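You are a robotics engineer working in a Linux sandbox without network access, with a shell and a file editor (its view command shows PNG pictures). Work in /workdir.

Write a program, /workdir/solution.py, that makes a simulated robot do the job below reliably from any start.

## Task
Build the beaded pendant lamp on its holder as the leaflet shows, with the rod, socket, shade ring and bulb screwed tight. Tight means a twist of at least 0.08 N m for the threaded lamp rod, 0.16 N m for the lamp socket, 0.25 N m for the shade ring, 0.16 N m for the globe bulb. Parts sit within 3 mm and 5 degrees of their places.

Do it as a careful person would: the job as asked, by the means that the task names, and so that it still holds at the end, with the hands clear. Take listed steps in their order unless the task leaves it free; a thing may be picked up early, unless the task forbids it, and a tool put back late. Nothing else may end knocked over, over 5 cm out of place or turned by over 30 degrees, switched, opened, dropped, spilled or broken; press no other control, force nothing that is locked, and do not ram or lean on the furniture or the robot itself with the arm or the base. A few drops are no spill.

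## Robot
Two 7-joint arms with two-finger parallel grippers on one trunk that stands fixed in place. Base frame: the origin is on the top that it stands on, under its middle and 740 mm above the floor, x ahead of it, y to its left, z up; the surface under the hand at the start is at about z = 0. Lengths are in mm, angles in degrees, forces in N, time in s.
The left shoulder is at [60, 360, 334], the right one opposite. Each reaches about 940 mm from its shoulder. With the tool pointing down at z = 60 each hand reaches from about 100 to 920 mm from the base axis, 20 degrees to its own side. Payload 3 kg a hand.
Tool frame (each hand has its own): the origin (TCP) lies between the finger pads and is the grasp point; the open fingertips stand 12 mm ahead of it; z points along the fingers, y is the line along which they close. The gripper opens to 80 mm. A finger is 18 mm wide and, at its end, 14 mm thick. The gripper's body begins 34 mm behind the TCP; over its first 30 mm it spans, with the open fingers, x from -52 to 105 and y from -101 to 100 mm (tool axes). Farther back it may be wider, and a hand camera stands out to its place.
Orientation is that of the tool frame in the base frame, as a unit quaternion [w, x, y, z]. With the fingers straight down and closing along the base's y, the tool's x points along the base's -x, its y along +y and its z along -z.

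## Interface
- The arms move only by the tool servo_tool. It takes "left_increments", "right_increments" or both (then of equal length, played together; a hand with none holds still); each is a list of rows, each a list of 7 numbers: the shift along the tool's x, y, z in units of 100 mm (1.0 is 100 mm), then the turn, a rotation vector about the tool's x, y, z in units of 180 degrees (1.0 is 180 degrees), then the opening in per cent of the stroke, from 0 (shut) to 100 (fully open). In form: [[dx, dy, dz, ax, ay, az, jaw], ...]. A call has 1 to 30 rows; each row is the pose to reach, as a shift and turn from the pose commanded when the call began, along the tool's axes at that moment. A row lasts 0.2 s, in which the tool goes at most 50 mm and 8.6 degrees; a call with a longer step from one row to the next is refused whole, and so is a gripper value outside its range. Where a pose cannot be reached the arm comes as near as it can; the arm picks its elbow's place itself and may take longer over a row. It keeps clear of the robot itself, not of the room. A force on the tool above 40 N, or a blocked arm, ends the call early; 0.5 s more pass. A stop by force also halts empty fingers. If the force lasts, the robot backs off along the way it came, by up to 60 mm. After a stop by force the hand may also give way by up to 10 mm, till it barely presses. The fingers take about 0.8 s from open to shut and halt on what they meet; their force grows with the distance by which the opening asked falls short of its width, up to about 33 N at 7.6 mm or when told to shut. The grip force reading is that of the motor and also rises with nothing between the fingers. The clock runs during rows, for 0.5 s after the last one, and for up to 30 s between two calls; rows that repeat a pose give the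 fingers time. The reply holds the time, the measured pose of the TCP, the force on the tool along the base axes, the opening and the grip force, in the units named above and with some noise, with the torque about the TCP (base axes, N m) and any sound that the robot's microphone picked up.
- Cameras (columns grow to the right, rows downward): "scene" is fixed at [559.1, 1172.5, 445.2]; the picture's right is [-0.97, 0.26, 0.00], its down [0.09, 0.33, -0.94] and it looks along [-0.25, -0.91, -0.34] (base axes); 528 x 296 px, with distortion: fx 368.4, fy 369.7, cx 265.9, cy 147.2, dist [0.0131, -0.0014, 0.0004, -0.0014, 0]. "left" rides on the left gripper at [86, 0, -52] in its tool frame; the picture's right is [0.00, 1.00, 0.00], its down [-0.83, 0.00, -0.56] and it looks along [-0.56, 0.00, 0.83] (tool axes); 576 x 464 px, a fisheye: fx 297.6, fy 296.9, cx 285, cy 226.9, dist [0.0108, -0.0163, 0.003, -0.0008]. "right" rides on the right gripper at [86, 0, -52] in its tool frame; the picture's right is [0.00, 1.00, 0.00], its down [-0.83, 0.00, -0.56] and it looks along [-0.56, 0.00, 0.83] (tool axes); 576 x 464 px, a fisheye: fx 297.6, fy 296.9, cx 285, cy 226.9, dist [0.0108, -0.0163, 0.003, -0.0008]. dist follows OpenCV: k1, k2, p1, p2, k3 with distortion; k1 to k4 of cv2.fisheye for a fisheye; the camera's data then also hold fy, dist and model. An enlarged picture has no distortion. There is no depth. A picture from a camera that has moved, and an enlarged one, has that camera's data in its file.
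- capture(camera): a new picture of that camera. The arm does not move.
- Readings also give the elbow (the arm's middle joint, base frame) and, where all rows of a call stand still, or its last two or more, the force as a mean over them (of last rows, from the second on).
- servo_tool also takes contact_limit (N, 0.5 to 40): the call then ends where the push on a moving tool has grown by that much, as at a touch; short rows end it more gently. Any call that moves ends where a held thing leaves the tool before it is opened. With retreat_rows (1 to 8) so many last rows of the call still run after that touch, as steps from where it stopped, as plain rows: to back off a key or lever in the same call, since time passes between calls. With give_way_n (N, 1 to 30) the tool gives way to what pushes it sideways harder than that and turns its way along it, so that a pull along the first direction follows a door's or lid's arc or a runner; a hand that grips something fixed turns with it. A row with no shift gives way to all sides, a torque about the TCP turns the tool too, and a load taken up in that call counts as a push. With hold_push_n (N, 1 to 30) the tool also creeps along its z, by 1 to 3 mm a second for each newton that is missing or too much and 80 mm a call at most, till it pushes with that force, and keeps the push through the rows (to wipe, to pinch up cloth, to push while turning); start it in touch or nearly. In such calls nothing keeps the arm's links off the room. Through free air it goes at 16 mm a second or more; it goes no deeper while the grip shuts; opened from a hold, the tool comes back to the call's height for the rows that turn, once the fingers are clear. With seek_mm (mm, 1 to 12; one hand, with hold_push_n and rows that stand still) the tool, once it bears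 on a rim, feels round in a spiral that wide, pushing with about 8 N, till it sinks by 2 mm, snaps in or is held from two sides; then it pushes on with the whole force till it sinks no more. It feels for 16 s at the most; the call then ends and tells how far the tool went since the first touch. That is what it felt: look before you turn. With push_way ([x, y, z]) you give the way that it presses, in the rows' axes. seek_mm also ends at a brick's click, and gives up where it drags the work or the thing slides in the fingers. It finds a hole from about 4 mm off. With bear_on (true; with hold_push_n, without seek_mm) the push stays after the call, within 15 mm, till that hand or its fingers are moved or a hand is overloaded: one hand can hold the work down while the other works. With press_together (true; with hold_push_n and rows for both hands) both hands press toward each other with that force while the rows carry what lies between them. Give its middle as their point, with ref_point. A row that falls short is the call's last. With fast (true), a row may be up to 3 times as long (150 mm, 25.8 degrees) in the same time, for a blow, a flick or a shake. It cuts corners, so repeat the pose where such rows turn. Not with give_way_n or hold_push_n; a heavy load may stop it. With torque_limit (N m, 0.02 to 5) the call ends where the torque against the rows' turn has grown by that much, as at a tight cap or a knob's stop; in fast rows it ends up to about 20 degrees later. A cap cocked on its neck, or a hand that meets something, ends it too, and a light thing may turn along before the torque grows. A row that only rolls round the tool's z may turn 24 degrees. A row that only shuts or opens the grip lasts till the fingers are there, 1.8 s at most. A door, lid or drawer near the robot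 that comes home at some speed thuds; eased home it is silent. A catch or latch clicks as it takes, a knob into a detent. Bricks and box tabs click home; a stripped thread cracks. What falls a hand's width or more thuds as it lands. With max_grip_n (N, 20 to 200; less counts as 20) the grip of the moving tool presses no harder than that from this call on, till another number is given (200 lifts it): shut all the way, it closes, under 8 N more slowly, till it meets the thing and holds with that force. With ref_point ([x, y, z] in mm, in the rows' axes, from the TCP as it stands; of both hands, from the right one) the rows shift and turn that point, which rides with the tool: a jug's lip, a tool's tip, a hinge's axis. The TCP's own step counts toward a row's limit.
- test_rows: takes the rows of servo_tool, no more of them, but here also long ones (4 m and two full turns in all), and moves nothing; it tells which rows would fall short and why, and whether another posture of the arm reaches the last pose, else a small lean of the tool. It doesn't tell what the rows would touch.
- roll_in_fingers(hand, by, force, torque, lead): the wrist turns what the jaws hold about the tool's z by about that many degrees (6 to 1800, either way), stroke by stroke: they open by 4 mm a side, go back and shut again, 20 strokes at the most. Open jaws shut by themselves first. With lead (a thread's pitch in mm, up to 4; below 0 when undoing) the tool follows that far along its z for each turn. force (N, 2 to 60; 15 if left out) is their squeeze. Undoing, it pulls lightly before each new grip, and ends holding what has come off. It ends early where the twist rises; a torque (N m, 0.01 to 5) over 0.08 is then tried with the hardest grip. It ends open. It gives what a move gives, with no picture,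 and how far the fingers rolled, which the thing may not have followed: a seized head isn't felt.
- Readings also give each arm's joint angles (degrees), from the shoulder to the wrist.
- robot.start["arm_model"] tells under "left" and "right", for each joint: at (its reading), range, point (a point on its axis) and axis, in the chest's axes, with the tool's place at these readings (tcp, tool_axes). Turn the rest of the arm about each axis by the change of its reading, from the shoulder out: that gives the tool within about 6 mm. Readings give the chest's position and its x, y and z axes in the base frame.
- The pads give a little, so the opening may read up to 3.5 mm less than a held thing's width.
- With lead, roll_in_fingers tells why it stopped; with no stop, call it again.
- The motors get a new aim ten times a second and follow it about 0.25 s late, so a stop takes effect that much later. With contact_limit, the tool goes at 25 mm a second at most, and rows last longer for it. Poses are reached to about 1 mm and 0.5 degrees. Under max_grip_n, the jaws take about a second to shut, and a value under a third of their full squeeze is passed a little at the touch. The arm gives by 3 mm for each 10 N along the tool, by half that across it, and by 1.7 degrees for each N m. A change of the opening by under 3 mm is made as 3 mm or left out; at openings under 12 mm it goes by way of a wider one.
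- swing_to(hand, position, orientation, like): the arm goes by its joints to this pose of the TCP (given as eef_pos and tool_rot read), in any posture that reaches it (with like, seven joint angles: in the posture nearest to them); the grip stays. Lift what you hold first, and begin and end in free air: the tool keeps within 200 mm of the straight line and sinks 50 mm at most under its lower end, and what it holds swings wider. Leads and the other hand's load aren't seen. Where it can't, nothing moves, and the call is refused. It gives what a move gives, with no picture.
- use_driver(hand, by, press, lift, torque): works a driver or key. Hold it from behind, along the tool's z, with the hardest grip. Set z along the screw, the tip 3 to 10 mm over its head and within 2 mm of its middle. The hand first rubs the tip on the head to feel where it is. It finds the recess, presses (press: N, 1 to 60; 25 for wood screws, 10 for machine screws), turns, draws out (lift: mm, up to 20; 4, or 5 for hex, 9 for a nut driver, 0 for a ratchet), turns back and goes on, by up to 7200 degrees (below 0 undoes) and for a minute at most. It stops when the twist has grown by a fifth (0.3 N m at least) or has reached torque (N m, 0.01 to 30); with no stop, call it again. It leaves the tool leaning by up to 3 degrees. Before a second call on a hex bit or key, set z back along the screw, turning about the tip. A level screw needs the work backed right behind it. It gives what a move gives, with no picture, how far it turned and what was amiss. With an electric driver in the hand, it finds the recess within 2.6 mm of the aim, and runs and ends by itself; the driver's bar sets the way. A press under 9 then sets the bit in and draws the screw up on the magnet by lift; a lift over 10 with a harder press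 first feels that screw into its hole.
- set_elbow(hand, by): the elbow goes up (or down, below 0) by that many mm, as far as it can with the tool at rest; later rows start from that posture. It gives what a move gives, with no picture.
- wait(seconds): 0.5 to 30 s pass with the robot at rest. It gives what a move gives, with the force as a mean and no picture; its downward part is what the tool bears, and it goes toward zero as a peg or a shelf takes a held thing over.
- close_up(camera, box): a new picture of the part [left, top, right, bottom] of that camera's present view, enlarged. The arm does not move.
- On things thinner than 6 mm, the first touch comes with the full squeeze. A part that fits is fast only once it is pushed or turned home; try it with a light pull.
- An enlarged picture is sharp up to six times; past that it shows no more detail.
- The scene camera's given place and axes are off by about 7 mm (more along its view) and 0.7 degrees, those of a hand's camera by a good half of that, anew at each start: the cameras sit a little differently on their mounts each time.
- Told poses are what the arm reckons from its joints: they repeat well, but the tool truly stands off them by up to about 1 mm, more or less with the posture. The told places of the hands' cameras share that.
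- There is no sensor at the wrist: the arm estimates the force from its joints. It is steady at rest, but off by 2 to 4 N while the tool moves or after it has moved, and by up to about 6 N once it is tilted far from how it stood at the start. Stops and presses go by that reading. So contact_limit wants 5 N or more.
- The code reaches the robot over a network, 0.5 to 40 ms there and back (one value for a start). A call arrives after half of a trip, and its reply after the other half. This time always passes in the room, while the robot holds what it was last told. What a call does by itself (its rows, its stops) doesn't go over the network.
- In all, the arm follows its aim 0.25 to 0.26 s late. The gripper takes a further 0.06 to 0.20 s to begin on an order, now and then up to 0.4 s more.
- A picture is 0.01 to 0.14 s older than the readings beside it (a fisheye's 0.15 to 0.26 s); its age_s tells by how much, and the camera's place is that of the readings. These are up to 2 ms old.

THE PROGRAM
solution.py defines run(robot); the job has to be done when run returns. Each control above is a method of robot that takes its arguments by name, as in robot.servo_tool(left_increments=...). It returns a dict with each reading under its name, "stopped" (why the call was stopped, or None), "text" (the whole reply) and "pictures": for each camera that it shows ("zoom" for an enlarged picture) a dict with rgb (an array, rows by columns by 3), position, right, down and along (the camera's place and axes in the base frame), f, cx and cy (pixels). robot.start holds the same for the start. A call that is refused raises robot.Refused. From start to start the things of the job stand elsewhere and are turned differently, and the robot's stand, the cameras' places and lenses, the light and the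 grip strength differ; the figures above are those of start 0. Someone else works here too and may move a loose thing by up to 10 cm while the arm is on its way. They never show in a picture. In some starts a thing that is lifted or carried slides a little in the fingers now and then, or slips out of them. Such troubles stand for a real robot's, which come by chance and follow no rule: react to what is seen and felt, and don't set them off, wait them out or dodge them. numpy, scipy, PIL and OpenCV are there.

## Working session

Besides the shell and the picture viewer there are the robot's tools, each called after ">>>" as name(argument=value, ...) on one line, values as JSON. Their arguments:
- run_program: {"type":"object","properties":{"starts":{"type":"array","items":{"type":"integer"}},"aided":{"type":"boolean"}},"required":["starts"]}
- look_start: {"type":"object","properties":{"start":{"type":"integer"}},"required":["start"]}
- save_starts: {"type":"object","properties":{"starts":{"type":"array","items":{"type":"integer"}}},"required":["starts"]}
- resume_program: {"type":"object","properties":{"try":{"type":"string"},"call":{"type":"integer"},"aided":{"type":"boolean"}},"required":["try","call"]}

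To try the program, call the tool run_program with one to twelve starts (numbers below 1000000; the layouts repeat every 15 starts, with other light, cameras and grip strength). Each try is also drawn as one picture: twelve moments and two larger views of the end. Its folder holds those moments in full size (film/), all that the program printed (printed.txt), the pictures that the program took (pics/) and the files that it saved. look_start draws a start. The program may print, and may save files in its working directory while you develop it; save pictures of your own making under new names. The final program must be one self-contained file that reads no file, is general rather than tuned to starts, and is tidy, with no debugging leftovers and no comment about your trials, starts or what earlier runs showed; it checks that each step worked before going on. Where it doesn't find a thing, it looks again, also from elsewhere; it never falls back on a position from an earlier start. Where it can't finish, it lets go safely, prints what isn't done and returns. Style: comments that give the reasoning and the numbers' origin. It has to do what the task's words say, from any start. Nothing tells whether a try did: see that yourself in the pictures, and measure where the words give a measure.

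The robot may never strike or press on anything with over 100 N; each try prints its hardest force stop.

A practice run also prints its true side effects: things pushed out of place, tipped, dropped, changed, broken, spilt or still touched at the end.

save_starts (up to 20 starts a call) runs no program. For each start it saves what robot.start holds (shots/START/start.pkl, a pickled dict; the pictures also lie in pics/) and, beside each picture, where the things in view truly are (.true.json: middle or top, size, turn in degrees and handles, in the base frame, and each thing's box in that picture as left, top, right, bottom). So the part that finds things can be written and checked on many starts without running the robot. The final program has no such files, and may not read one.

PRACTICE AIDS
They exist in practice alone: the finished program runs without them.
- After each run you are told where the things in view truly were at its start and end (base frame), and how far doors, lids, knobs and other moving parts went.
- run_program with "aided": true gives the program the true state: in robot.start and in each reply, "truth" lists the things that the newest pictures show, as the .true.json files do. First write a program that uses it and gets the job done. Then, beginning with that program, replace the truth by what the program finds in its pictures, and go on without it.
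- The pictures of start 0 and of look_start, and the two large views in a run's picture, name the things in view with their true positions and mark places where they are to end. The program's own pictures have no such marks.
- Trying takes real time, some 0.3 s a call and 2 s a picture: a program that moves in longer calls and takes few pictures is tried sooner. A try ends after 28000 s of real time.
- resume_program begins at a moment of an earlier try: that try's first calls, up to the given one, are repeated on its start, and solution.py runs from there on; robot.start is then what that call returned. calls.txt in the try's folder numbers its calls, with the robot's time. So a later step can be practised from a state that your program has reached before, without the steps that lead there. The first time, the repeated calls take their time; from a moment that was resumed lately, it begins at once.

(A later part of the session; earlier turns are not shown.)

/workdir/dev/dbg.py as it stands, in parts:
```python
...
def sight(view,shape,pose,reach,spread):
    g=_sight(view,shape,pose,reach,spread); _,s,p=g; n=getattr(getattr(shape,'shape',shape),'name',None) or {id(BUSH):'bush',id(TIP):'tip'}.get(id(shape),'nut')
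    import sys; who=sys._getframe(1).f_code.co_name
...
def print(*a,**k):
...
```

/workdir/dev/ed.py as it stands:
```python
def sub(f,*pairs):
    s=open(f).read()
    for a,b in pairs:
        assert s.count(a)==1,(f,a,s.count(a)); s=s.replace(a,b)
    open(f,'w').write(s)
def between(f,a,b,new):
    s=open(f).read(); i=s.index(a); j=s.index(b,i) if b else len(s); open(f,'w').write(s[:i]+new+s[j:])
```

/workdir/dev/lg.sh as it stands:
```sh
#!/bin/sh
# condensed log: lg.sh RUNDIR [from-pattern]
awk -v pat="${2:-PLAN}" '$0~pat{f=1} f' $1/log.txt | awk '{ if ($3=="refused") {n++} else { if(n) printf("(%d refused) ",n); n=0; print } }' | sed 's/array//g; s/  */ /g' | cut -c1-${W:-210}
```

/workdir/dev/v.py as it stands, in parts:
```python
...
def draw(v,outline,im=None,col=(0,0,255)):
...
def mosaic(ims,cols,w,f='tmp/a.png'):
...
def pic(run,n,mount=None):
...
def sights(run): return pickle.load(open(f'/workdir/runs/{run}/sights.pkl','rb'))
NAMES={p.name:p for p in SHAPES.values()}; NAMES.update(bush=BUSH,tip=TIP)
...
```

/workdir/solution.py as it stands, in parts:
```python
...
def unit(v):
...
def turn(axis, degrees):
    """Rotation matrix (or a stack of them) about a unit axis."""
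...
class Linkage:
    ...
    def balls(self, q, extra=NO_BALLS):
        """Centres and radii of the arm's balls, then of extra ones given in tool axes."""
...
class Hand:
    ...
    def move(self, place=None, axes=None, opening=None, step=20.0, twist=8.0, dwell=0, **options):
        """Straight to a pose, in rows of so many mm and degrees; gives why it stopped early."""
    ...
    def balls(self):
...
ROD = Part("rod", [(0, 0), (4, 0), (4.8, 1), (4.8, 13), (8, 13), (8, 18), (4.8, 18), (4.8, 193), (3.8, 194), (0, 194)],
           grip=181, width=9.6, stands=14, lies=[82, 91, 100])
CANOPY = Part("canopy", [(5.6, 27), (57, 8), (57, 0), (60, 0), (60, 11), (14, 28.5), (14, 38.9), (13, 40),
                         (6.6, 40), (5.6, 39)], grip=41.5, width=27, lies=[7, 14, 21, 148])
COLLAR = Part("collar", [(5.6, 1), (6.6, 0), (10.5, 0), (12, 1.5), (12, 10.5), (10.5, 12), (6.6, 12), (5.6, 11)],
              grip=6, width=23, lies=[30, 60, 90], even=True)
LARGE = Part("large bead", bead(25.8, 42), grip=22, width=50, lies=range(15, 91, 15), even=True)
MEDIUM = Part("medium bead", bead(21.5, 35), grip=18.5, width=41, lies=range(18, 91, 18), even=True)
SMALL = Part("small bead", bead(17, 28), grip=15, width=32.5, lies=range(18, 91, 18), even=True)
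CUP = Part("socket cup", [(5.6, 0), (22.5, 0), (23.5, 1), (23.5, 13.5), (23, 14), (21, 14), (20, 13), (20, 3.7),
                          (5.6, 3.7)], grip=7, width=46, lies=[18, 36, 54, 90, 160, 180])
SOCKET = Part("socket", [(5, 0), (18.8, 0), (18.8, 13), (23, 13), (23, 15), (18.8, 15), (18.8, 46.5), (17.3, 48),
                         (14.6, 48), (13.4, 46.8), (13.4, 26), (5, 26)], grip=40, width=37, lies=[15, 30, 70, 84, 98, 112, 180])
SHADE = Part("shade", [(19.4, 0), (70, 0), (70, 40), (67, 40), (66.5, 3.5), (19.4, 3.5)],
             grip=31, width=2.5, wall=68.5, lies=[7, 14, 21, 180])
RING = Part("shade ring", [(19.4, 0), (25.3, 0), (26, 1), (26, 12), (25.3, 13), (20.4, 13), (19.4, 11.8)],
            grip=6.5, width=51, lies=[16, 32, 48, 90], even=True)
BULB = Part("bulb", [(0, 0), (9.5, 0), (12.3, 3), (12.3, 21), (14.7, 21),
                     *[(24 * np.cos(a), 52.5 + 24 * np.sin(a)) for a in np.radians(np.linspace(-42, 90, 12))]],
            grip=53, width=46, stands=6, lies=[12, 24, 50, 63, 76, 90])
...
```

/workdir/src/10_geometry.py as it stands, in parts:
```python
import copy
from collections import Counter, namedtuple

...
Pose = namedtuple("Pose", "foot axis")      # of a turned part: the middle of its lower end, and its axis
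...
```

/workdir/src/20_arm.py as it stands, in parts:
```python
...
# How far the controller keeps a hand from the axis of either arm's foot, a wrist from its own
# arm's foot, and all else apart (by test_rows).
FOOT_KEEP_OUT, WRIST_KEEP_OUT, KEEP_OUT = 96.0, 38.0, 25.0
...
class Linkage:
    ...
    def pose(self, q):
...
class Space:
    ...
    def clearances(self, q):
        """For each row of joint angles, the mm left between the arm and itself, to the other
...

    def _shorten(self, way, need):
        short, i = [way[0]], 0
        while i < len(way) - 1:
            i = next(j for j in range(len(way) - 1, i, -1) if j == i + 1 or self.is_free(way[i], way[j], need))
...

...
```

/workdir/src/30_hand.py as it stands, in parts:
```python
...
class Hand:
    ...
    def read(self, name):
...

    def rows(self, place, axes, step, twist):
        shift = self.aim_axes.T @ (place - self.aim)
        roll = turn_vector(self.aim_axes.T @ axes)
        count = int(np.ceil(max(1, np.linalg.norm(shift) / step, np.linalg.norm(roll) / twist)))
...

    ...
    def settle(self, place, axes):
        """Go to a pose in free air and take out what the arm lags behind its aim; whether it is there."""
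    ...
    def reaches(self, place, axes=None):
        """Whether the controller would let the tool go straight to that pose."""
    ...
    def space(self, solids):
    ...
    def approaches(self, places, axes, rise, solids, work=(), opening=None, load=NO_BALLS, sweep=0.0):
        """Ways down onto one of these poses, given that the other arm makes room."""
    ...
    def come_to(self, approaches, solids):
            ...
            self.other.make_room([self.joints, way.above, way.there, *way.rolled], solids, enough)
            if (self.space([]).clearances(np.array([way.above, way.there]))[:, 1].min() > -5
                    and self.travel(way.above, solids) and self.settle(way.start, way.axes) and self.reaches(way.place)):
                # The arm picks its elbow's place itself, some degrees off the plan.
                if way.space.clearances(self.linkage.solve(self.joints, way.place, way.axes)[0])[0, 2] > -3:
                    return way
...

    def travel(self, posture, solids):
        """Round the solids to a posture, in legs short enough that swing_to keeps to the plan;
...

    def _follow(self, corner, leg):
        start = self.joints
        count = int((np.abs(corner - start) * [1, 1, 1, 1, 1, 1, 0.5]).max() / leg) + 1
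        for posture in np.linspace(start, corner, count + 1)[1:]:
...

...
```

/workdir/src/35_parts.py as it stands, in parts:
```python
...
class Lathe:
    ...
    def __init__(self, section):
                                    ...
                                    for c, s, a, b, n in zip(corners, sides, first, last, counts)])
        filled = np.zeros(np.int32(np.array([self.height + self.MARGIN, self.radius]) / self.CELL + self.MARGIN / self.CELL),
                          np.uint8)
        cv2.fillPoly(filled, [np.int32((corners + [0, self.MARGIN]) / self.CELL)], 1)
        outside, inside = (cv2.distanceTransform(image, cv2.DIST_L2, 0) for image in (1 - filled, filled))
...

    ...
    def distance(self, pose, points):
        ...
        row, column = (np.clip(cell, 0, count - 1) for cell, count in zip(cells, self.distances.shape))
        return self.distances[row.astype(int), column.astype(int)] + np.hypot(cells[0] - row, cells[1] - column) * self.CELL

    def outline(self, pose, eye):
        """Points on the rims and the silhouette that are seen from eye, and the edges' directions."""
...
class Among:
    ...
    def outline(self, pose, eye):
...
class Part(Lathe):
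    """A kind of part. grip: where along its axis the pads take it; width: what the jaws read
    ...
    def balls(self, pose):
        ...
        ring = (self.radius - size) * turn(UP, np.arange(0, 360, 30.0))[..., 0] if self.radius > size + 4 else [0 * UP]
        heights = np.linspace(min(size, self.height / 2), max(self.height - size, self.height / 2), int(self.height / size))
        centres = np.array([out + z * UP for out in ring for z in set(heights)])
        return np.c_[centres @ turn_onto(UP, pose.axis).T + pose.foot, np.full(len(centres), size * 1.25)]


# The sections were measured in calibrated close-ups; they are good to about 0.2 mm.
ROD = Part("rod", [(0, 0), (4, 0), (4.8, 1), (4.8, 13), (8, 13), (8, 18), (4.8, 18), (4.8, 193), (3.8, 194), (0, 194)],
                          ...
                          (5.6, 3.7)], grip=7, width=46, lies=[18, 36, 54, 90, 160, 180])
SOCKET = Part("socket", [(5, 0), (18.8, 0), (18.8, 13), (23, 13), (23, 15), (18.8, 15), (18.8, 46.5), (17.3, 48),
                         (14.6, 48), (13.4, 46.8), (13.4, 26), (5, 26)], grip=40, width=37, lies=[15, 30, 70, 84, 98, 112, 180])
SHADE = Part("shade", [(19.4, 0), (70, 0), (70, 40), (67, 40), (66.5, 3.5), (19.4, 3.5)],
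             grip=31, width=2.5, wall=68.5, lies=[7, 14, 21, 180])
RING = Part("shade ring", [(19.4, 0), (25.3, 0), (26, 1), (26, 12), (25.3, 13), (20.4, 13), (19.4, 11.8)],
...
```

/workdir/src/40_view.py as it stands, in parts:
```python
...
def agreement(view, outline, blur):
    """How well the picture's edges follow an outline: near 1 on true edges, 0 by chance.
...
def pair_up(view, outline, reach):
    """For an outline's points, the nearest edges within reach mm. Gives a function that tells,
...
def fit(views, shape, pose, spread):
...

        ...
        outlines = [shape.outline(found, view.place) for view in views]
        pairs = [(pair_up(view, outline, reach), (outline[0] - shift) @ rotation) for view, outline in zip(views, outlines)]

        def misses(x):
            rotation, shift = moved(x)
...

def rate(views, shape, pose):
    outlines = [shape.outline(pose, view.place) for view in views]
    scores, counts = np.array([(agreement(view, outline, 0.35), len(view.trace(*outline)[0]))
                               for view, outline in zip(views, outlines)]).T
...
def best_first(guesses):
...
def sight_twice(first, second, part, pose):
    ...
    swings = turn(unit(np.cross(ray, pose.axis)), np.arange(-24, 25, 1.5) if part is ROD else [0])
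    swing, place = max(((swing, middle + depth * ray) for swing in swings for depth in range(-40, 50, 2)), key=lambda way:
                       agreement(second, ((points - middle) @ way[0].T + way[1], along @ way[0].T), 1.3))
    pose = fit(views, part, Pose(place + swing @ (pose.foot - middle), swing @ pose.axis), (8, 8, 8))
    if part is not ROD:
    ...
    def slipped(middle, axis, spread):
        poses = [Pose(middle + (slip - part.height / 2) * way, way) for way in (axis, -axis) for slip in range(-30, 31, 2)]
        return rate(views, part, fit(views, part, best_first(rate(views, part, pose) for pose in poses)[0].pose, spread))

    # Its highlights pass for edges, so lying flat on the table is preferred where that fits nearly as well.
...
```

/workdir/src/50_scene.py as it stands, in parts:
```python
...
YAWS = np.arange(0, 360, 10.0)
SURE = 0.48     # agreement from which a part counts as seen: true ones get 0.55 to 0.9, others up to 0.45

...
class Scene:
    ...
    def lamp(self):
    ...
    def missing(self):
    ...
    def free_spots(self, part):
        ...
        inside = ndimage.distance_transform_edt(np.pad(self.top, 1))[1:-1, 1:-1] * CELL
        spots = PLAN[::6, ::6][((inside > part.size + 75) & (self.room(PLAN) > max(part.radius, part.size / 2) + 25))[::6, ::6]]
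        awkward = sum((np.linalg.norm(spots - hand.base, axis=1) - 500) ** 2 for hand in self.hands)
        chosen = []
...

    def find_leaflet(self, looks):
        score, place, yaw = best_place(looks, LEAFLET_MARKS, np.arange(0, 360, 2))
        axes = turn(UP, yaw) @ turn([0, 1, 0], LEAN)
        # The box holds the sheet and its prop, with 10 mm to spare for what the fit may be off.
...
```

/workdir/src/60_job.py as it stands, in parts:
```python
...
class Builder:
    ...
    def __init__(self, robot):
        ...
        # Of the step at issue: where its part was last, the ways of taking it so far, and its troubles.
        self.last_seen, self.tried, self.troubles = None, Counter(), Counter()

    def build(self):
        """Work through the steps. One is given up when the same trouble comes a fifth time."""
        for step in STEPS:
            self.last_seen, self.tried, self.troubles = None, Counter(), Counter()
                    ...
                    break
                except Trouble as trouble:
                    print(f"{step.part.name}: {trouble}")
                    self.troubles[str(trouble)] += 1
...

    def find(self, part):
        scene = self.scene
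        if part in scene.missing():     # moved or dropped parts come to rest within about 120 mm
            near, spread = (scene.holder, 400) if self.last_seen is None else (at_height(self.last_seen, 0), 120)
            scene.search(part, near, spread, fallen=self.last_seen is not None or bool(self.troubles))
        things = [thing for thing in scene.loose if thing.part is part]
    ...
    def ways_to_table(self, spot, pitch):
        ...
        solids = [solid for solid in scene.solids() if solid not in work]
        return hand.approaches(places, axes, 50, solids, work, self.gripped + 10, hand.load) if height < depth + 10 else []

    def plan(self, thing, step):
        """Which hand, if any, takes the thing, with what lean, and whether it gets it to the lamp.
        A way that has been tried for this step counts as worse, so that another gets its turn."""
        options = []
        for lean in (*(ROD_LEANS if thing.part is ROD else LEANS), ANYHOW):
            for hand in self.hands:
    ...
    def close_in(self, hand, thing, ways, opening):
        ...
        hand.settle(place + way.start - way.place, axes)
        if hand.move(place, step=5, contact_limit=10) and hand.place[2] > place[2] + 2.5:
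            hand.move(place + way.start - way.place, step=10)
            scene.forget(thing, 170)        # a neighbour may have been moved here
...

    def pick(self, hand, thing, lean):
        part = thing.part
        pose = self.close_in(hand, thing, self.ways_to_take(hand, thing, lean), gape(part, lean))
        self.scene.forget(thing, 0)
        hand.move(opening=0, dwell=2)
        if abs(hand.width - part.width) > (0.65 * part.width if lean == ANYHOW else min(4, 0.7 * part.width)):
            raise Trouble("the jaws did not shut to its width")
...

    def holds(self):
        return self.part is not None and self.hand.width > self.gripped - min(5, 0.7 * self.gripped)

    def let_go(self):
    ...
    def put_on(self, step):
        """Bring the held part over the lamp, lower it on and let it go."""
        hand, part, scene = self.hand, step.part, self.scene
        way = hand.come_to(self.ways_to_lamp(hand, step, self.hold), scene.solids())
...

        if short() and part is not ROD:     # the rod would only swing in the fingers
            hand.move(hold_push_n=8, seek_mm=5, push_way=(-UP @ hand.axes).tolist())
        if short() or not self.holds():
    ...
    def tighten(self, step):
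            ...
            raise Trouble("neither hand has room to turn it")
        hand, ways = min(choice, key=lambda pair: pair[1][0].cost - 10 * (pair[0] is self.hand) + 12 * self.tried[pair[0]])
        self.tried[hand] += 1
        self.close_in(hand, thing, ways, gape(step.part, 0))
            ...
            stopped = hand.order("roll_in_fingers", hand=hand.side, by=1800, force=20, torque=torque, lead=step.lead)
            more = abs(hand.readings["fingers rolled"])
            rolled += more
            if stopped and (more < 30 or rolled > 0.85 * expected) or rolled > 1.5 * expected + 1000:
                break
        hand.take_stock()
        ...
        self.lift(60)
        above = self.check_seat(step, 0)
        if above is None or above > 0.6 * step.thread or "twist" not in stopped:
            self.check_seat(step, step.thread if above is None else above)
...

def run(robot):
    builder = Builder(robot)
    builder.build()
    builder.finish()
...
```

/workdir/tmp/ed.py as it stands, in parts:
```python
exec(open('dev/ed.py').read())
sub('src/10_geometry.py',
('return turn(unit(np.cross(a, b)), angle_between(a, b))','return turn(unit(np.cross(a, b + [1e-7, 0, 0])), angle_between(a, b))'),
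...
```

```bash
cd /workdir && grep -h "check_seat nut" runs/044_*/log.txt | sed 's/array//g; s/  */ /g' | cut -c1-100; W=170 dev/lg.sh runs/044_start30 | grep "see_lamp\|PLAN\|let go\|limit\|changed" | tail -24;  sed -i "s/{id(BUSH):'bush',id(TIP):'tip'}.get(id(shape),'nut')/{id(BUSH):'bush',id(TIP):'tip'}.get(id(getattr(shape,'shape',shape)),'nut')/" dev/dbg.py
cat > dev/t40.py <<'EOF'
exec(open('dev/v.py').read())
ims=[]
for r in [r[5:] for r in sorted(glob.glob('runs/044_*'))]:
    for s in sights(r):
        if s['who']=='see_lamp' and s['score']<0.48:
            v=pic(r,s['call']); ims.append(draw(v,NAMES[s['name']].outline(Pose(*s['guess']),v.place),None,(0,255,0)))
mosaic(ims,3,400)
EOF
python dev/t40.py
```

```text
[179 176s] sight check_seat nut pic 179 0.70 [202.3 244.4 200.2] d [ 0.3 1.1 -1.8] tilt 0.1 ('thread
[195 366s] sight check_seat nut pic 195 0.69 [202.5 243.7 196. ] d [0.5 0.3 0. ] tilt 0.1 ('threaded
[140 124s] sight check_seat nut pic 140 0.57 [270.5 13.6 201.9] d [ 0.4 -0.5 -0.1] tilt 0.2 ('thread
[155 273s] sight check_seat nut pic 155 0.64 [270.7 14.5 197.6] d [0.6 0.3 1.6] tilt 0.3 ('threaded 
[131 117s] sight check_seat nut pic 131 0.77 [271.5 -85.3 200.7] d [ 0.7 0.3 -1.3] tilt 0.4 ('thread
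[147 291s] sight check_seat nut pic 147 0.72 [271.3 -86.5 197.3] d [ 0.5 -0.9 1.3] tilt 0.1 ('thread
[144 129s] sight check_seat nut pic 144 0.63 [271.8 17.2 199.2] d [ 1.7 0.5 -2.8] tilt 0.6 ('threade
[160 289s] sight check_seat nut pic 160 0.73 [271. 17.5 193.8] d [ 0.9 0.8 -2.2] tilt 0.4 ('threaded
[143 149s] sight check_seat nut pic 143 0.69 [203.2 243.7 203.2] d [0.7 0.2 1.2] tilt 0.2 ('threaded
[159 313s] sight check_seat nut pic 159 0.73 [203.2 242.9 197.8] d [ 0.7 -0.6 1.8] tilt 0.1 ('thread
[132 124s] sight check_seat nut pic 132 0.60 [269.6 13.5 201.3] d [-0. -0.4 -0.7] tilt 0.3 ('threade
[148 269s] sight check_seat nut pic 148 0.81 [269.5 14.9 195.4] d [-0.1 1.1 -0.6] tilt 0.6 ('threade
[341 540s] sight see_lamp tip pic 341 0.66 [203.1 242.6 196.2] d [-0.1 -0.2 0.2] tilt 0.0 ('medium ribbed bead', [241.0, 220.0, 259.0], 0)
[347 548s] let go at [203.1 242.9 172.5]
[352 552s] PLAN collar [374.5 445.4 -0. ] left (40, True)
[373 574s] sight see_lamp tip pic 373 0.80 [203.4 242.2 195.9] d [ 0.4 -0.4 -0.1] tilt 0.0 ('brass collar', [231.0, 226.0, 247.0], 0)
[382 584s] let go at [203.1 242.7 174.1]
[387 588s] PLAN small bead [346.4 548.3 -0.2] left (40, True)
[410 612s] sight see_lamp tip pic 410 0.86 [203. 242.2 195.9] d [-0.4 0. -0.1] tilt 0.0 ('brass collar', [201.0, 245.0, 165.0], 0)
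[416 620s] let go at [202.8 242.1 174.2]
[421 624s] PLAN socket cup [ 89. 143.6 -0.2] right (0, True)
[449 657s] sight see_lamp tip pic 449 0.31 [196.3 244.5 196.4] d [-6. 0.6 0.4] tilt 0.0 ('small ribbed bead', [201.0, 244.0, 185.0], 0)
[457 664s] let go at [202. 243.5 200.6]
[462 668s] PLAN socket [-68.2 125.8 -0.4] right (0, True)
[497 720s] sight see_lamp tip pic 497 0.19 [196.6 245. 196.1] d [-5.7 1.1 0.1] tilt 0.0 ('socket cup', [201.0, 244.0, 206.0], 0)
[504 726s] let go at [202.1 243.3 208.7]
[530 863s] PLAN shade [184.6 -0.2 -0.5] right (0, True)
[554 889s] sight see_lamp socket pic 554 0.34 [202.3 243.9 204.1] d [0.1 0. 0.1] tilt 0.0 ('lamp socket', [202.0, 244.0, 228.0], 0)
[559 896s] let go at [202.5 243.9 220.3]
[564 900s] PLAN shade ring [-109.6 -3.7 0.1] None (0, False)
[600 976s] PLAN shade ring [-184.3 -43.7 0.2] right (0, True)
[628 1013s] sight see_lamp socket pic 628 0.37 [202.3 244.3 204. ] d [-0. 0.5 0. ] tilt 0.0 ('lamp socket', [202.0, 244.0, 228.0], 0)
[634 1019s] let go at [202.1 244. 229.4]
[658 1158s] PLAN bulb [ 20.1 -121.9 6.2] right (0, True)
[691 1203s] sight see_lamp socket pic 691 0.56 [201.8 243.6 203.9] d [-0.4 -0.2 -0.1] tilt 0.0 ('lamp socket', [202.0, 244.0, 228.0], 0)
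[699 1210s] let go at [201.7 243.9 240.8]
```

View /workdir/tmp/a.png

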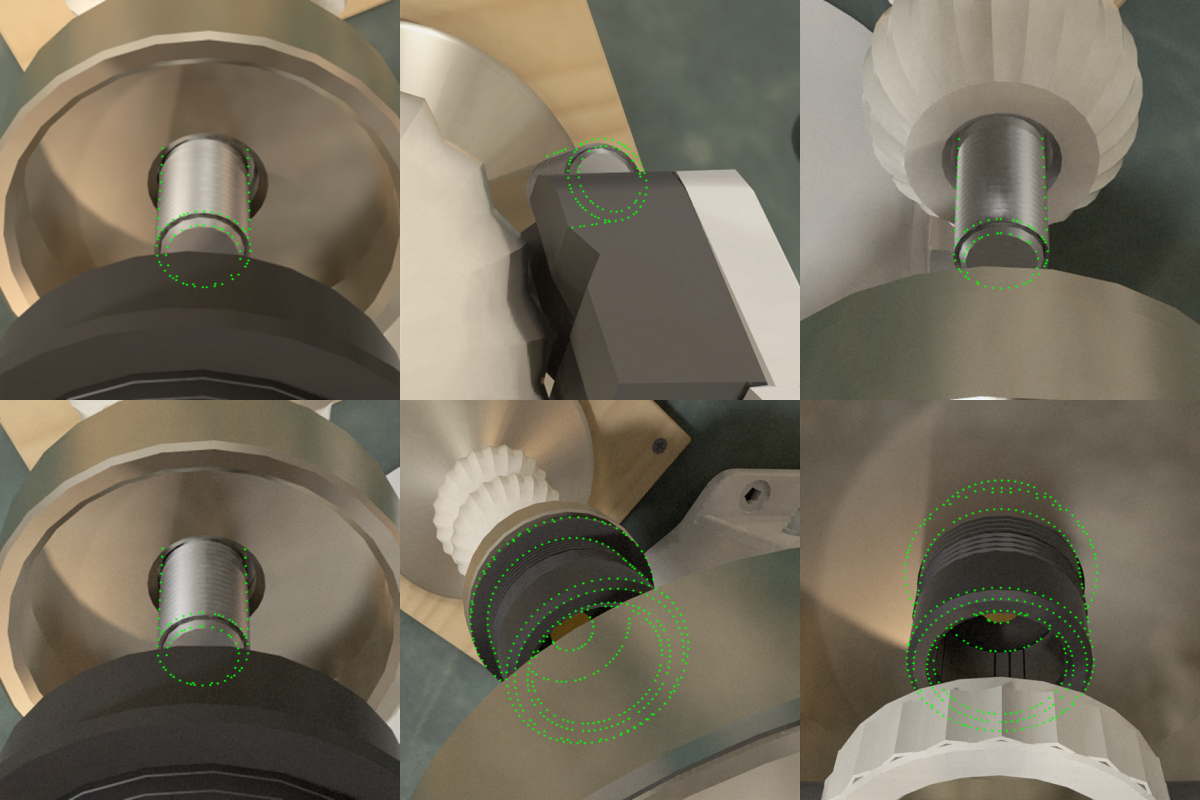

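```bash
cd /workdir && grep -h -o "heard: [a-z, ]*" runs/04*/log.txt | sort | uniq -c; awk 'length>120{print FILENAME": "FNR": "length}' src/*.py; cat > dev/unused.py <<'EOF'
import ast,glob,collections,re
src=''.join(open(f).read() for f in sorted(glob.glob('src/*.py'))); t=ast.parse(src)
uses=collections.Counter()
for n in ast.walk(t):
    if isinstance(n,ast.Name) and isinstance(n.ctx,ast.Load): uses[n.id]+=1
    if isinstance(n,ast.Attribute) and isinstance(n.ctx,ast.Load): uses[n.attr]+=1
for n in ast.walk(t):
    if isinstance(n,(ast.FunctionDef,ast.ClassDef)) and not uses[n.name] and not n.name.startswith('__'): print('unused def',n.name)
    if isinstance(n,ast.Attribute) and isinstance(n.ctx,ast.Store) and not uses[n.attr]: print('unused attr',n.attr)
    if isinstance(n,ast.FunctionDef):
        st={x.id for x in ast.walk(n) if isinstance(x,ast.Name) and isinstance(x.ctx,ast.Store)}|{a.arg for a in n.args.args}
        ld={x.id for x in ast.walk(n) if isinstance(x,ast.Name) and isinstance(x.ctx,ast.Load)}
        if st-ld-{'_','self'}: print(n.name,'unused locals',st-ld-{'_','self'})
for n in t.body:
    if isinstance(n,ast.Assign):
        for x in ast.walk(n.targets[0]):
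            if isinstance(x,ast.Name) and not uses[x.id]: print('unused global',x.id)
print([n.name for n in ast.walk(t) if isinstance(n,ast.FunctionDef) and not ast.get_docstring(n) and len(n.body)>2 and n.name!='__init__'])
EOF
python dev/unused.py
```

```text
     77 heard: thud
      1 heard: thud, thud
src/30_hand.py: 136: 121
src/35_parts.py: 24: 125
src/35_parts.py: 39: 124
src/35_parts.py: 143: 124
src/35_parts.py: 161: 128
src/40_view.py: 194: 124
src/40_view.py: 249: 122
src/40_view.py: 256: 123
src/40_view.py: 257: 121
src/50_scene.py: 81: 128
src/60_job.py: 179: 123
src/60_job.py: 441: 123
unused def run
['rate', 'run', '_shorten', 'rows', '_follow', 'outline', 'outline', 'remount', 'project', 'rays', 'find_leaflet', 'find', 'pick', 'need']
```

```bash
cd /workdir && python - <<'EOF'
exec(open('dev/ed.py').read())
sub('src/10_geometry.py',("import copy\n",'''"""Builds the beaded pendant lamp on its holder.

The hand cameras find the holder and the leaflet, and are calibrated on the holder. All parts are
turned shapes, so each is found by laying its outline on a picture's edges: on the table, in the
fingers and on the lamp. For each step of the leaflet, the arm with the best way takes the part,
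measures how it lies in the fingers, lowers it onto the lamp and checks its seat; a threaded part
is then rolled down till the twist rises. Whatever goes amiss is raised as Trouble, and the step
is taken up again from what can then be seen. Lengths are in mm and angles in degrees.
"""
import copy
'''))
sub('src/20_arm.py',
("""    def _shorten(self, way, need):
""","""    def _shorten(self, way, need):
        \"\"\"Skip the corners that can be skipped, and draw the others toward their neighbours.\"\"\"
"""),
("# arm's foot, and all else apart (by test_rows).","# arm's foot, and all else apart: test_rows falls short from there on."))
sub('src/30_hand.py',
("""    def rows(self, place, axes, step, twist):
""","""    def rows(self, place, axes, step, twist):
        \"\"\"Rows for servo_tool from the commanded pose to that one, of so many mm and degrees at most.\"\"\"
"""),
("""    def _follow(self, corner, leg):
""","""    def _follow(self, corner, leg):
        \"\"\"Straight to a posture in legs of that many degrees; whether all of them were taken.\"\"\"
"""),
("""            if (self.space([]).clearances(np.array([way.above, way.there]))[:, 1].min() > -5
                    and self.travel(way.above, solids) and self.settle(way.start, way.axes) and self.reaches(way.place)):
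""","""            if (self.space([]).clearances(np.array([way.above, way.there]))[:, 1].min() > -5
                    and self.travel(way.above, solids) and self.settle(way.start, way.axes)
                    and self.reaches(way.place)):
"""))
sub('src/35_parts.py',
("""        filled = np.zeros(np.int32(np.array([self.height + self.MARGIN, self.radius]) / self.CELL + self.MARGIN / self.CELL),
                          np.uint8)
""","""        extent = np.array([self.height + 2 * self.MARGIN, self.radius + self.MARGIN])
        filled = np.zeros(np.int32(extent / self.CELL), np.uint8)
"""),
("""        return self.distances[row.astype(int), column.astype(int)] + np.hypot(cells[0] - row, cells[1] - column) * self.CELL
""","""        beyond = np.hypot(cells[0] - row, cells[1] - column) * self.CELL
        return self.distances[row.astype(int), column.astype(int)] + beyond
"""),
("""        heights = np.linspace(min(size, self.height / 2), max(self.height - size, self.height / 2), int(self.height / size))
""","""        lowest = min(size, self.height / 2)
        heights = np.linspace(lowest, self.height - lowest, int(self.height / size))
"""),
("""SOCKET = Part("socket", [(5, 0), (18.8, 0), (18.8, 13), (23, 13), (23, 15), (18.8, 15), (18.8, 46.5), (17.3, 48),
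                         (14.6, 48), (13.4, 46.8), (13.4, 26), (5, 26)], grip=40, width=37, lies=[15, 30, 70, 84, 98, 112, 180])
""","""SOCKET = Part("socket", [(5, 0), (18.8, 0), (18.8, 13), (23, 13), (23, 15), (18.8, 15), (18.8, 46.5), (17.3, 48),
                         (14.6, 48), (13.4, 46.8), (13.4, 26), (5, 26)],
              grip=40, width=37, lies=[15, 30, 70, 84, 98, 112, 180])
"""),
("# The sections were measured in calibrated close-ups; they are good to about 0.2 mm.",
 "# The sections are as calibrated close-ups show the parts, good to about 0.2 mm. The tilts follow\n# from the sections: the faces and rims that a part can lie on, or lean with on the holder's board."))
sub('src/40_view.py',
("""        pairs = [(pair_up(view, outline, reach), (outline[0] - shift) @ rotation) for view, outline in zip(views, outlines)]
""","""        pairs = [(pair_up(view, outline, reach), (outline[0] - shift) @ rotation)
                 for view, outline in zip(views, outlines)]
"""),
("""    swing, place = max(((swing, middle + depth * ray) for swing in swings for depth in range(-40, 50, 2)), key=lambda way:
                       agreement(second, ((points - middle) @ way[0].T + way[1], along @ way[0].T), 1.3))
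""","""
    def fits(swing, place):
        return agreement(second, ((points - middle) @ swing.T + place, along @ swing.T), 1.3)

    swing, place = max(((swing, middle + depth * ray) for swing in swings for depth in range(-40, 50, 2)),
                       key=lambda way: fits(*way))
"""),
("""        poses = [Pose(middle + (slip - part.height / 2) * way, way) for way in (axis, -axis) for slip in range(-30, 31, 2)]
        return rate(views, part, fit(views, part, best_first(rate(views, part, pose) for pose in poses)[0].pose, spread))
""","""        guesses = [rate(views, part, Pose(middle + (slip - part.height / 2) * way, way))
                   for way in (axis, -axis) for slip in range(-30, 31, 2)]
        return rate(views, part, fit(views, part, best_first(guesses)[0].pose, spread))
"""),
("""def rate(views, shape, pose):
""","""def rate(views, shape, pose):
    \"\"\"The Guess for a pose. Each point of the outline counts by what it agrees more than a straight edge would.\"\"\"
"""))
sub('src/50_scene.py',
("""        spots = PLAN[::6, ::6][((inside > part.size + 75) & (self.room(PLAN) > max(part.radius, part.size / 2) + 25))[::6, ::6]]
""","""        free = (inside > part.size + 75) & (self.room(PLAN) > max(part.radius, part.size / 2) + 25)
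        spots = PLAN[::6, ::6][free[::6, ::6]]
"""),
("SURE = 0.48     # agreement from which a part counts as seen: true ones get 0.55 to 0.9, others up to 0.45",
 "SURE = 0.48     # agreement from which a part counts as seen: edges run along about half of its outline"),
("""    def find_leaflet(self, looks):
""","""    def find_leaflet(self, looks):
        \"\"\"Note the leaflet as a thing to keep clear of; whether it is plain to see.\"\"\"
"""))
sub('src/60_job.py',
("""        return hand.approaches(places, axes, 50, solids, work, self.gripped + 10, hand.load) if height < depth + 10 else []
""","""        if height > depth + 10:
            return []
        return hand.approaches(places, axes, 50, solids, work, self.gripped + 10, hand.load)
"""),
("""        hand, ways = min(choice, key=lambda pair: pair[1][0].cost - 10 * (pair[0] is self.hand) + 12 * self.tried[pair[0]])
""","""        hand, ways = min(choice, key=lambda pair: (pair[1][0].cost - 10 * (pair[0] is self.hand)
                                                   + 12 * self.tried[pair[0]]))
"""),
("""    def find(self, part):
        scene = self.scene
        if part in scene.missing():     # moved or dropped parts come to rest within about 120 mm
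""","""    def find(self, part):
        \"\"\"A loose thing of that kind, if possible an upright one; it is searched for if it is missing.\"\"\"
        scene = self.scene
        if part in scene.missing():     # a part may have been moved by 100 mm, or have bounced about as far
"""),
("""    def pick(self, hand, thing, lean):
""","""    def pick(self, hand, thing, lean):
        \"\"\"Grip a thing, check the grip by the jaws' width, and lift it.\"\"\"
"""))
EOF
awk 'length>120{print FILENAME": "FNR": "length}' src/*.py; grep -n "#" src/*.py | grep -v "# ------" | sed 's/^src\///; s/:[^#]*#/ #/' | cut -c1-150 | sed -n 1,200p | awk '{print}' | head -120
```

```text
10_geometry.py # tool axes with the fingers down, closing along y
10_geometry.py # of a turned part: the middle of its lower end, and its axis
20_arm.py # The trunk as balls (x, y, z, radius), as the pictures show it: a round foot on the base axis,
20_arm.py # a plate across it that ends in a flange behind, and a pole that leans back, whose upper end
20_arm.py # is given a wide berth.
20_arm.py # How far the controller keeps a hand from the axis of either arm's foot, a wrist from its own
20_arm.py # arm's foot, and all else apart: test_rows falls short from there on.
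20_arm.py # Links that can meet: hand and wrist with the lower links, the forearm's far
20_arm.py # half with foot and shoulder, and the hand's body with the forearm.
20_arm.py # the left arm is the right one's mirror image
20_arm.py # 300 mm weigh as much as a radian
20_arm.py # A way to go straight from start to place. above and there are the joint angles at both;
20_arm.py # rolled are those to which the wrist may have to roll there; space is what it was planned in.
20_arm.py # Toward its ends, the palm has corners that stand up to 8 mm out from its balls.
20_arm.py # 8: fingers and load
20_arm.py # The balls fit the links more loosely than the hand, so these are given some mm more.
20_arm.py # the shoulder cannot rise out of a slab
20_arm.py # Near an end the arm may be as close to things as it is there.
20_arm.py # the second round searches near the best of the first
30_hand.py # Rest postures: the upper arm near upright and the hand folded in or raised. The shoulder is
30_hand.py # twice as wide as it is deep, so it is also tried twisted against the forearm's heading.
30_hand.py # the other hand
30_hand.py # what it carries, as balls in tool axes
30_hand.py # see Space
30_hand.py # how its camera truly sits, see View
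30_hand.py # how the bare top looks to it
30_hand.py # The arm picks its elbow's place itself, some degrees off the plan.
30_hand.py # swing_to keeps a few mm farther from the robot than plain rows, which can go the rest of the way.
30_hand.py # swing_to shuns tightly folded postures; plain rows take the arm out of them.
30_hand.py # a small gain is not worth a move
30_hand.py # a picture is up to 0.26 s older than its pose
30_hand.py # past that a close-up gets no sharper
35_parts.py # of the table of distances from the section
35_parts.py # bends of over 20 degrees show as rims
35_parts.py # r, z and their normal
35_parts.py # clear of the facets that the view grazes
35_parts.py # not behind the rod
35_parts.py # from its middle
35_parts.py # the axes it may have, in steps that move it by 8 mm, or by half its radius
35_parts.py # The sections are as calibrated close-ups show the parts, good to about 0.2 mm. The tilts follow
35_parts.py # from the sections: the faces and rims that a part can lie on, or lean with on the holder's board.
35_parts.py # the rod's upper end
35_parts.py # The leaflet's steps. seat: height of the part's foot on the lamp; lead: its thread's pitch;
35_parts.py # thread: how far it screws in; torque: what the wrist tightens it with, which is 1.6 to 1.9 times
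35_parts.py # what the task asks, as the arm only estimates it.
40_view.py # balls miss the corners
40_view.py # not the camera's own housing
40_view.py # the fisheye's corners are black
40_view.py # where points crowd, one stands for all
40_view.py # edge strength that counts half: a step of about 5 % in brightness
40_view.py # A pose with its agreement, and its merit, which also counts how many edges it explains.
40_view.py # Its highlights pass for edges, so lying flat on the table is preferred where that fits nearly as well.
40_view.py # Its axis is then 6.5 mm up, between the radii of nut and shaft.
45_holder.py # the last six: the camera's stated errors
46_fixtures.py # The holder is a board 160 mm square, with a steel strap along its x.
46_fixtures.py # The leaflet is a sheet of 420 x 297 mm that leans back on a prop; its origin is its foot edge.
50_scene.py # a hand's camera in its tool axes
50_scene.py # agreement from which a part counts as seen: edges run along about half of its outline
50_scene.py # Where a fallen part seems to lie, with the close-up that shows it and the likeliest guesses from that.
50_scene.py # the block's places for the rod and the bulb
50_scene.py # places that have looked like a fallen part from one side only
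50_scene.py # the leaflet, 265 mm, is the tallest thing
50_scene.py # The first four stations cover what both arms reach; the others are looked from only if need be.
50_scene.py # The box holds the sheet and its prop, with 10 mm to spare for what the fit may be off.
50_scene.py # the rod stands 208 mm tall
50_scene.py # The table may go on beyond what has been seen of it.
50_scene.py # A fallen part may also lie on known things, so their cells are looked at too, though last.
50_scene.py # What it rests on is between 0 and 26 mm high.
50_scene.py # 30 degrees apart
50_scene.py # Two views agreeing count for more than one, and within 4 mm of the table it rests on that.
60_job.py # How the tool may lean against a part's axis, about its closing line. Small leans help near an
60_job.py # arm's foot; large ones take a part that lies on its side, and stand it up over the lamp; the
60_job.py # last two take one that is upside down. The rod has those at which the camera sees its lower end.
60_job.py # in place of a lean: any grip that serves to carry a fallen part into the open
60_job.py # the rod crosswise near its middle, the bulb by its globe, the others across any line
60_job.py # the tips still reach under the place of the grip
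60_job.py # the hand at work
60_job.py # what it holds, and that part's pose in tool axes
60_job.py # what the jaws read on taking it, and the lean they took it with
60_job.py # for each hand, where it has last seen the lamp's axis
60_job.py # steps finished
60_job.py # Of the step at issue: where its part was last, the ways of taking it so far, and its troubles.
60_job.py # this hold won't do
60_job.py # a part may have been moved by 100 mm, or have bounced about as far
60_job.py # ---- planning
60_job.py # ---- taking and setting down
60_job.py # a neighbour may have been moved here
60_job.py # the jaws have centred it
60_job.py # a fallen part may swing down in the fingers
60_job.py # the next try goes closer by things, where the fingers feel their way
60_job.py # 7 mm at its foot
60_job.py # its far end needs a close-up of its own
60_job.py # the way there has to be planned anew
60_job.py # ---- on the lamp
60_job.py # the picture ends at 44 degrees
60_job.py # the rod would only swing in the fingers
60_job.py # the rod's shaft tells nothing of its height
60_job.py # from 50 degrees up, a camera still sees the shade's floor
60_job.py # Past the thread's end the pads are slipping, so the twist asked for comes down.
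```

```bash
cd /workdir && python - <<'EOF'
exec(open('dev/ed.py').read())
sub('src/60_job.py',
("""        self.last_seen, self.tried, self.troubles = None, Counter(), Counter()

    def build""","""        self.last_seen, self.tried, self.troubles = None, Counter(), Counter()
        # A refused call, or a picture that leaves a fit nothing to work on, is a trouble like any other.
        self.mishaps = (Trouble, robot.Refused, ValueError)

    def build"""),
("""                except Trouble as trouble:
                    print(f"{step""","""                except self.mishaps as trouble:
                    print(f"{step"""),
("""            except Trouble as trouble:
                print(trouble)""","""            except self.mishaps as trouble:
                print(trouble)"""),
("""        A way that has been tried for this step counts as worse, so that another gets its turn.\"\"\"
""","""        A way that has been tried for this step counts as worse, so that another gets its turn.
        A roomy approach costs about 20, so a take and a put for under 75 need no better ones.\"\"\"
"""),
("""        if hand.move(place, step=5, contact_limit=10) and hand.place[2] > place[2] + 2.5:
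""","""        # 10 N is clear of the force reading's error, which is up to 6 N.
        if hand.move(place, step=5, contact_limit=10) and hand.place[2] > place[2] + 2.5:
"""),
("""        if abs(hand.width - part.width) > (0.65""","""        # The pads give by up to 3.5 mm; a grip across any line may meet the part's height instead.
        if abs(hand.width - part.width) > (0.65"""),
("""    def holds(self):
""","""    def holds(self):
        \"\"\"Whether the part is still in the jaws, which would have shut further without it.\"\"\"
"""),
("""        \"\"\"Bring the held part over the lamp, lower it on and let it go.\"\"\"
""","""        \"\"\"Bring the held part over the lamp, lower it on and let it go. The chamfers take up about
        a millimetre, so lamp and part are measured by the same camera, whose errors then cancel.\"\"\"
"""),
("""        if short() and part is not ROD:     # the rod would only swing in the fingers
""","""        if short() and part is not ROD:     # feel for the hole; the rod would only swing in the fingers
"""),
("""            more = abs(hand.readings["fingers rolled"])
            rolled += more
""","""            more = abs(hand.readings["fingers rolled"])
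            rolled += more
            # A stop well before the thread's end counts only if the next grip cannot turn the part either.
"""),
("""        above = self.check_seat(step, 0)
""","""        above = self.check_seat(step, 0)        # the picture gives it within 3 mm
"""),
("""def run(robot):
""","""def run(robot):
    \"\"\"Build the lamp, leave the hands empty and clear, and say how far it got.\"\"\"
"""))
EOF
awk 'length>120{print FILENAME": "FNR": "length}' src/*.py; cat src/*.py > solution.py; python - <<'EOF'
import importlib.util
s=importlib.util.spec_from_file_location('s','solution.py'); m=importlib.util.module_from_spec(s); s.loader.exec_module(m); print('ok', len(open('solution.py').readlines()))
import numpy as np,glob
old={}; exec(''.join(open(f).read() for f in sorted(glob.glob('old/src_044/*.py'))),old)
P=m.Pose(np.array([1.,2,3]),m.unit(np.array([.2,.1,1])))
for n in 'ROD CANOPY COLLAR LARGE MEDIUM SMALL CUP SOCKET SHADE RING BULB'.split():
    a,b=getattr(m,n),old[n]; assert a.distances.shape==b.distances.shape or print(n,a.distances.shape,b.distances.shape) is None
    assert np.allclose(np.sort(a.balls(P),0),np.sort(b.balls(P),0)),n
EOF
cp -r src old/src_045; rm -f log.txt; grep -n "open(\|pickle\|truth\|import " solution.py
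```

```text
ok 1969
10:import copy
11:from collections import Counter, namedtuple
13:import cv2
14:import numpy as np
15:from scipy import ndimage
16:from scipy.spatial.transform import Rotation
```

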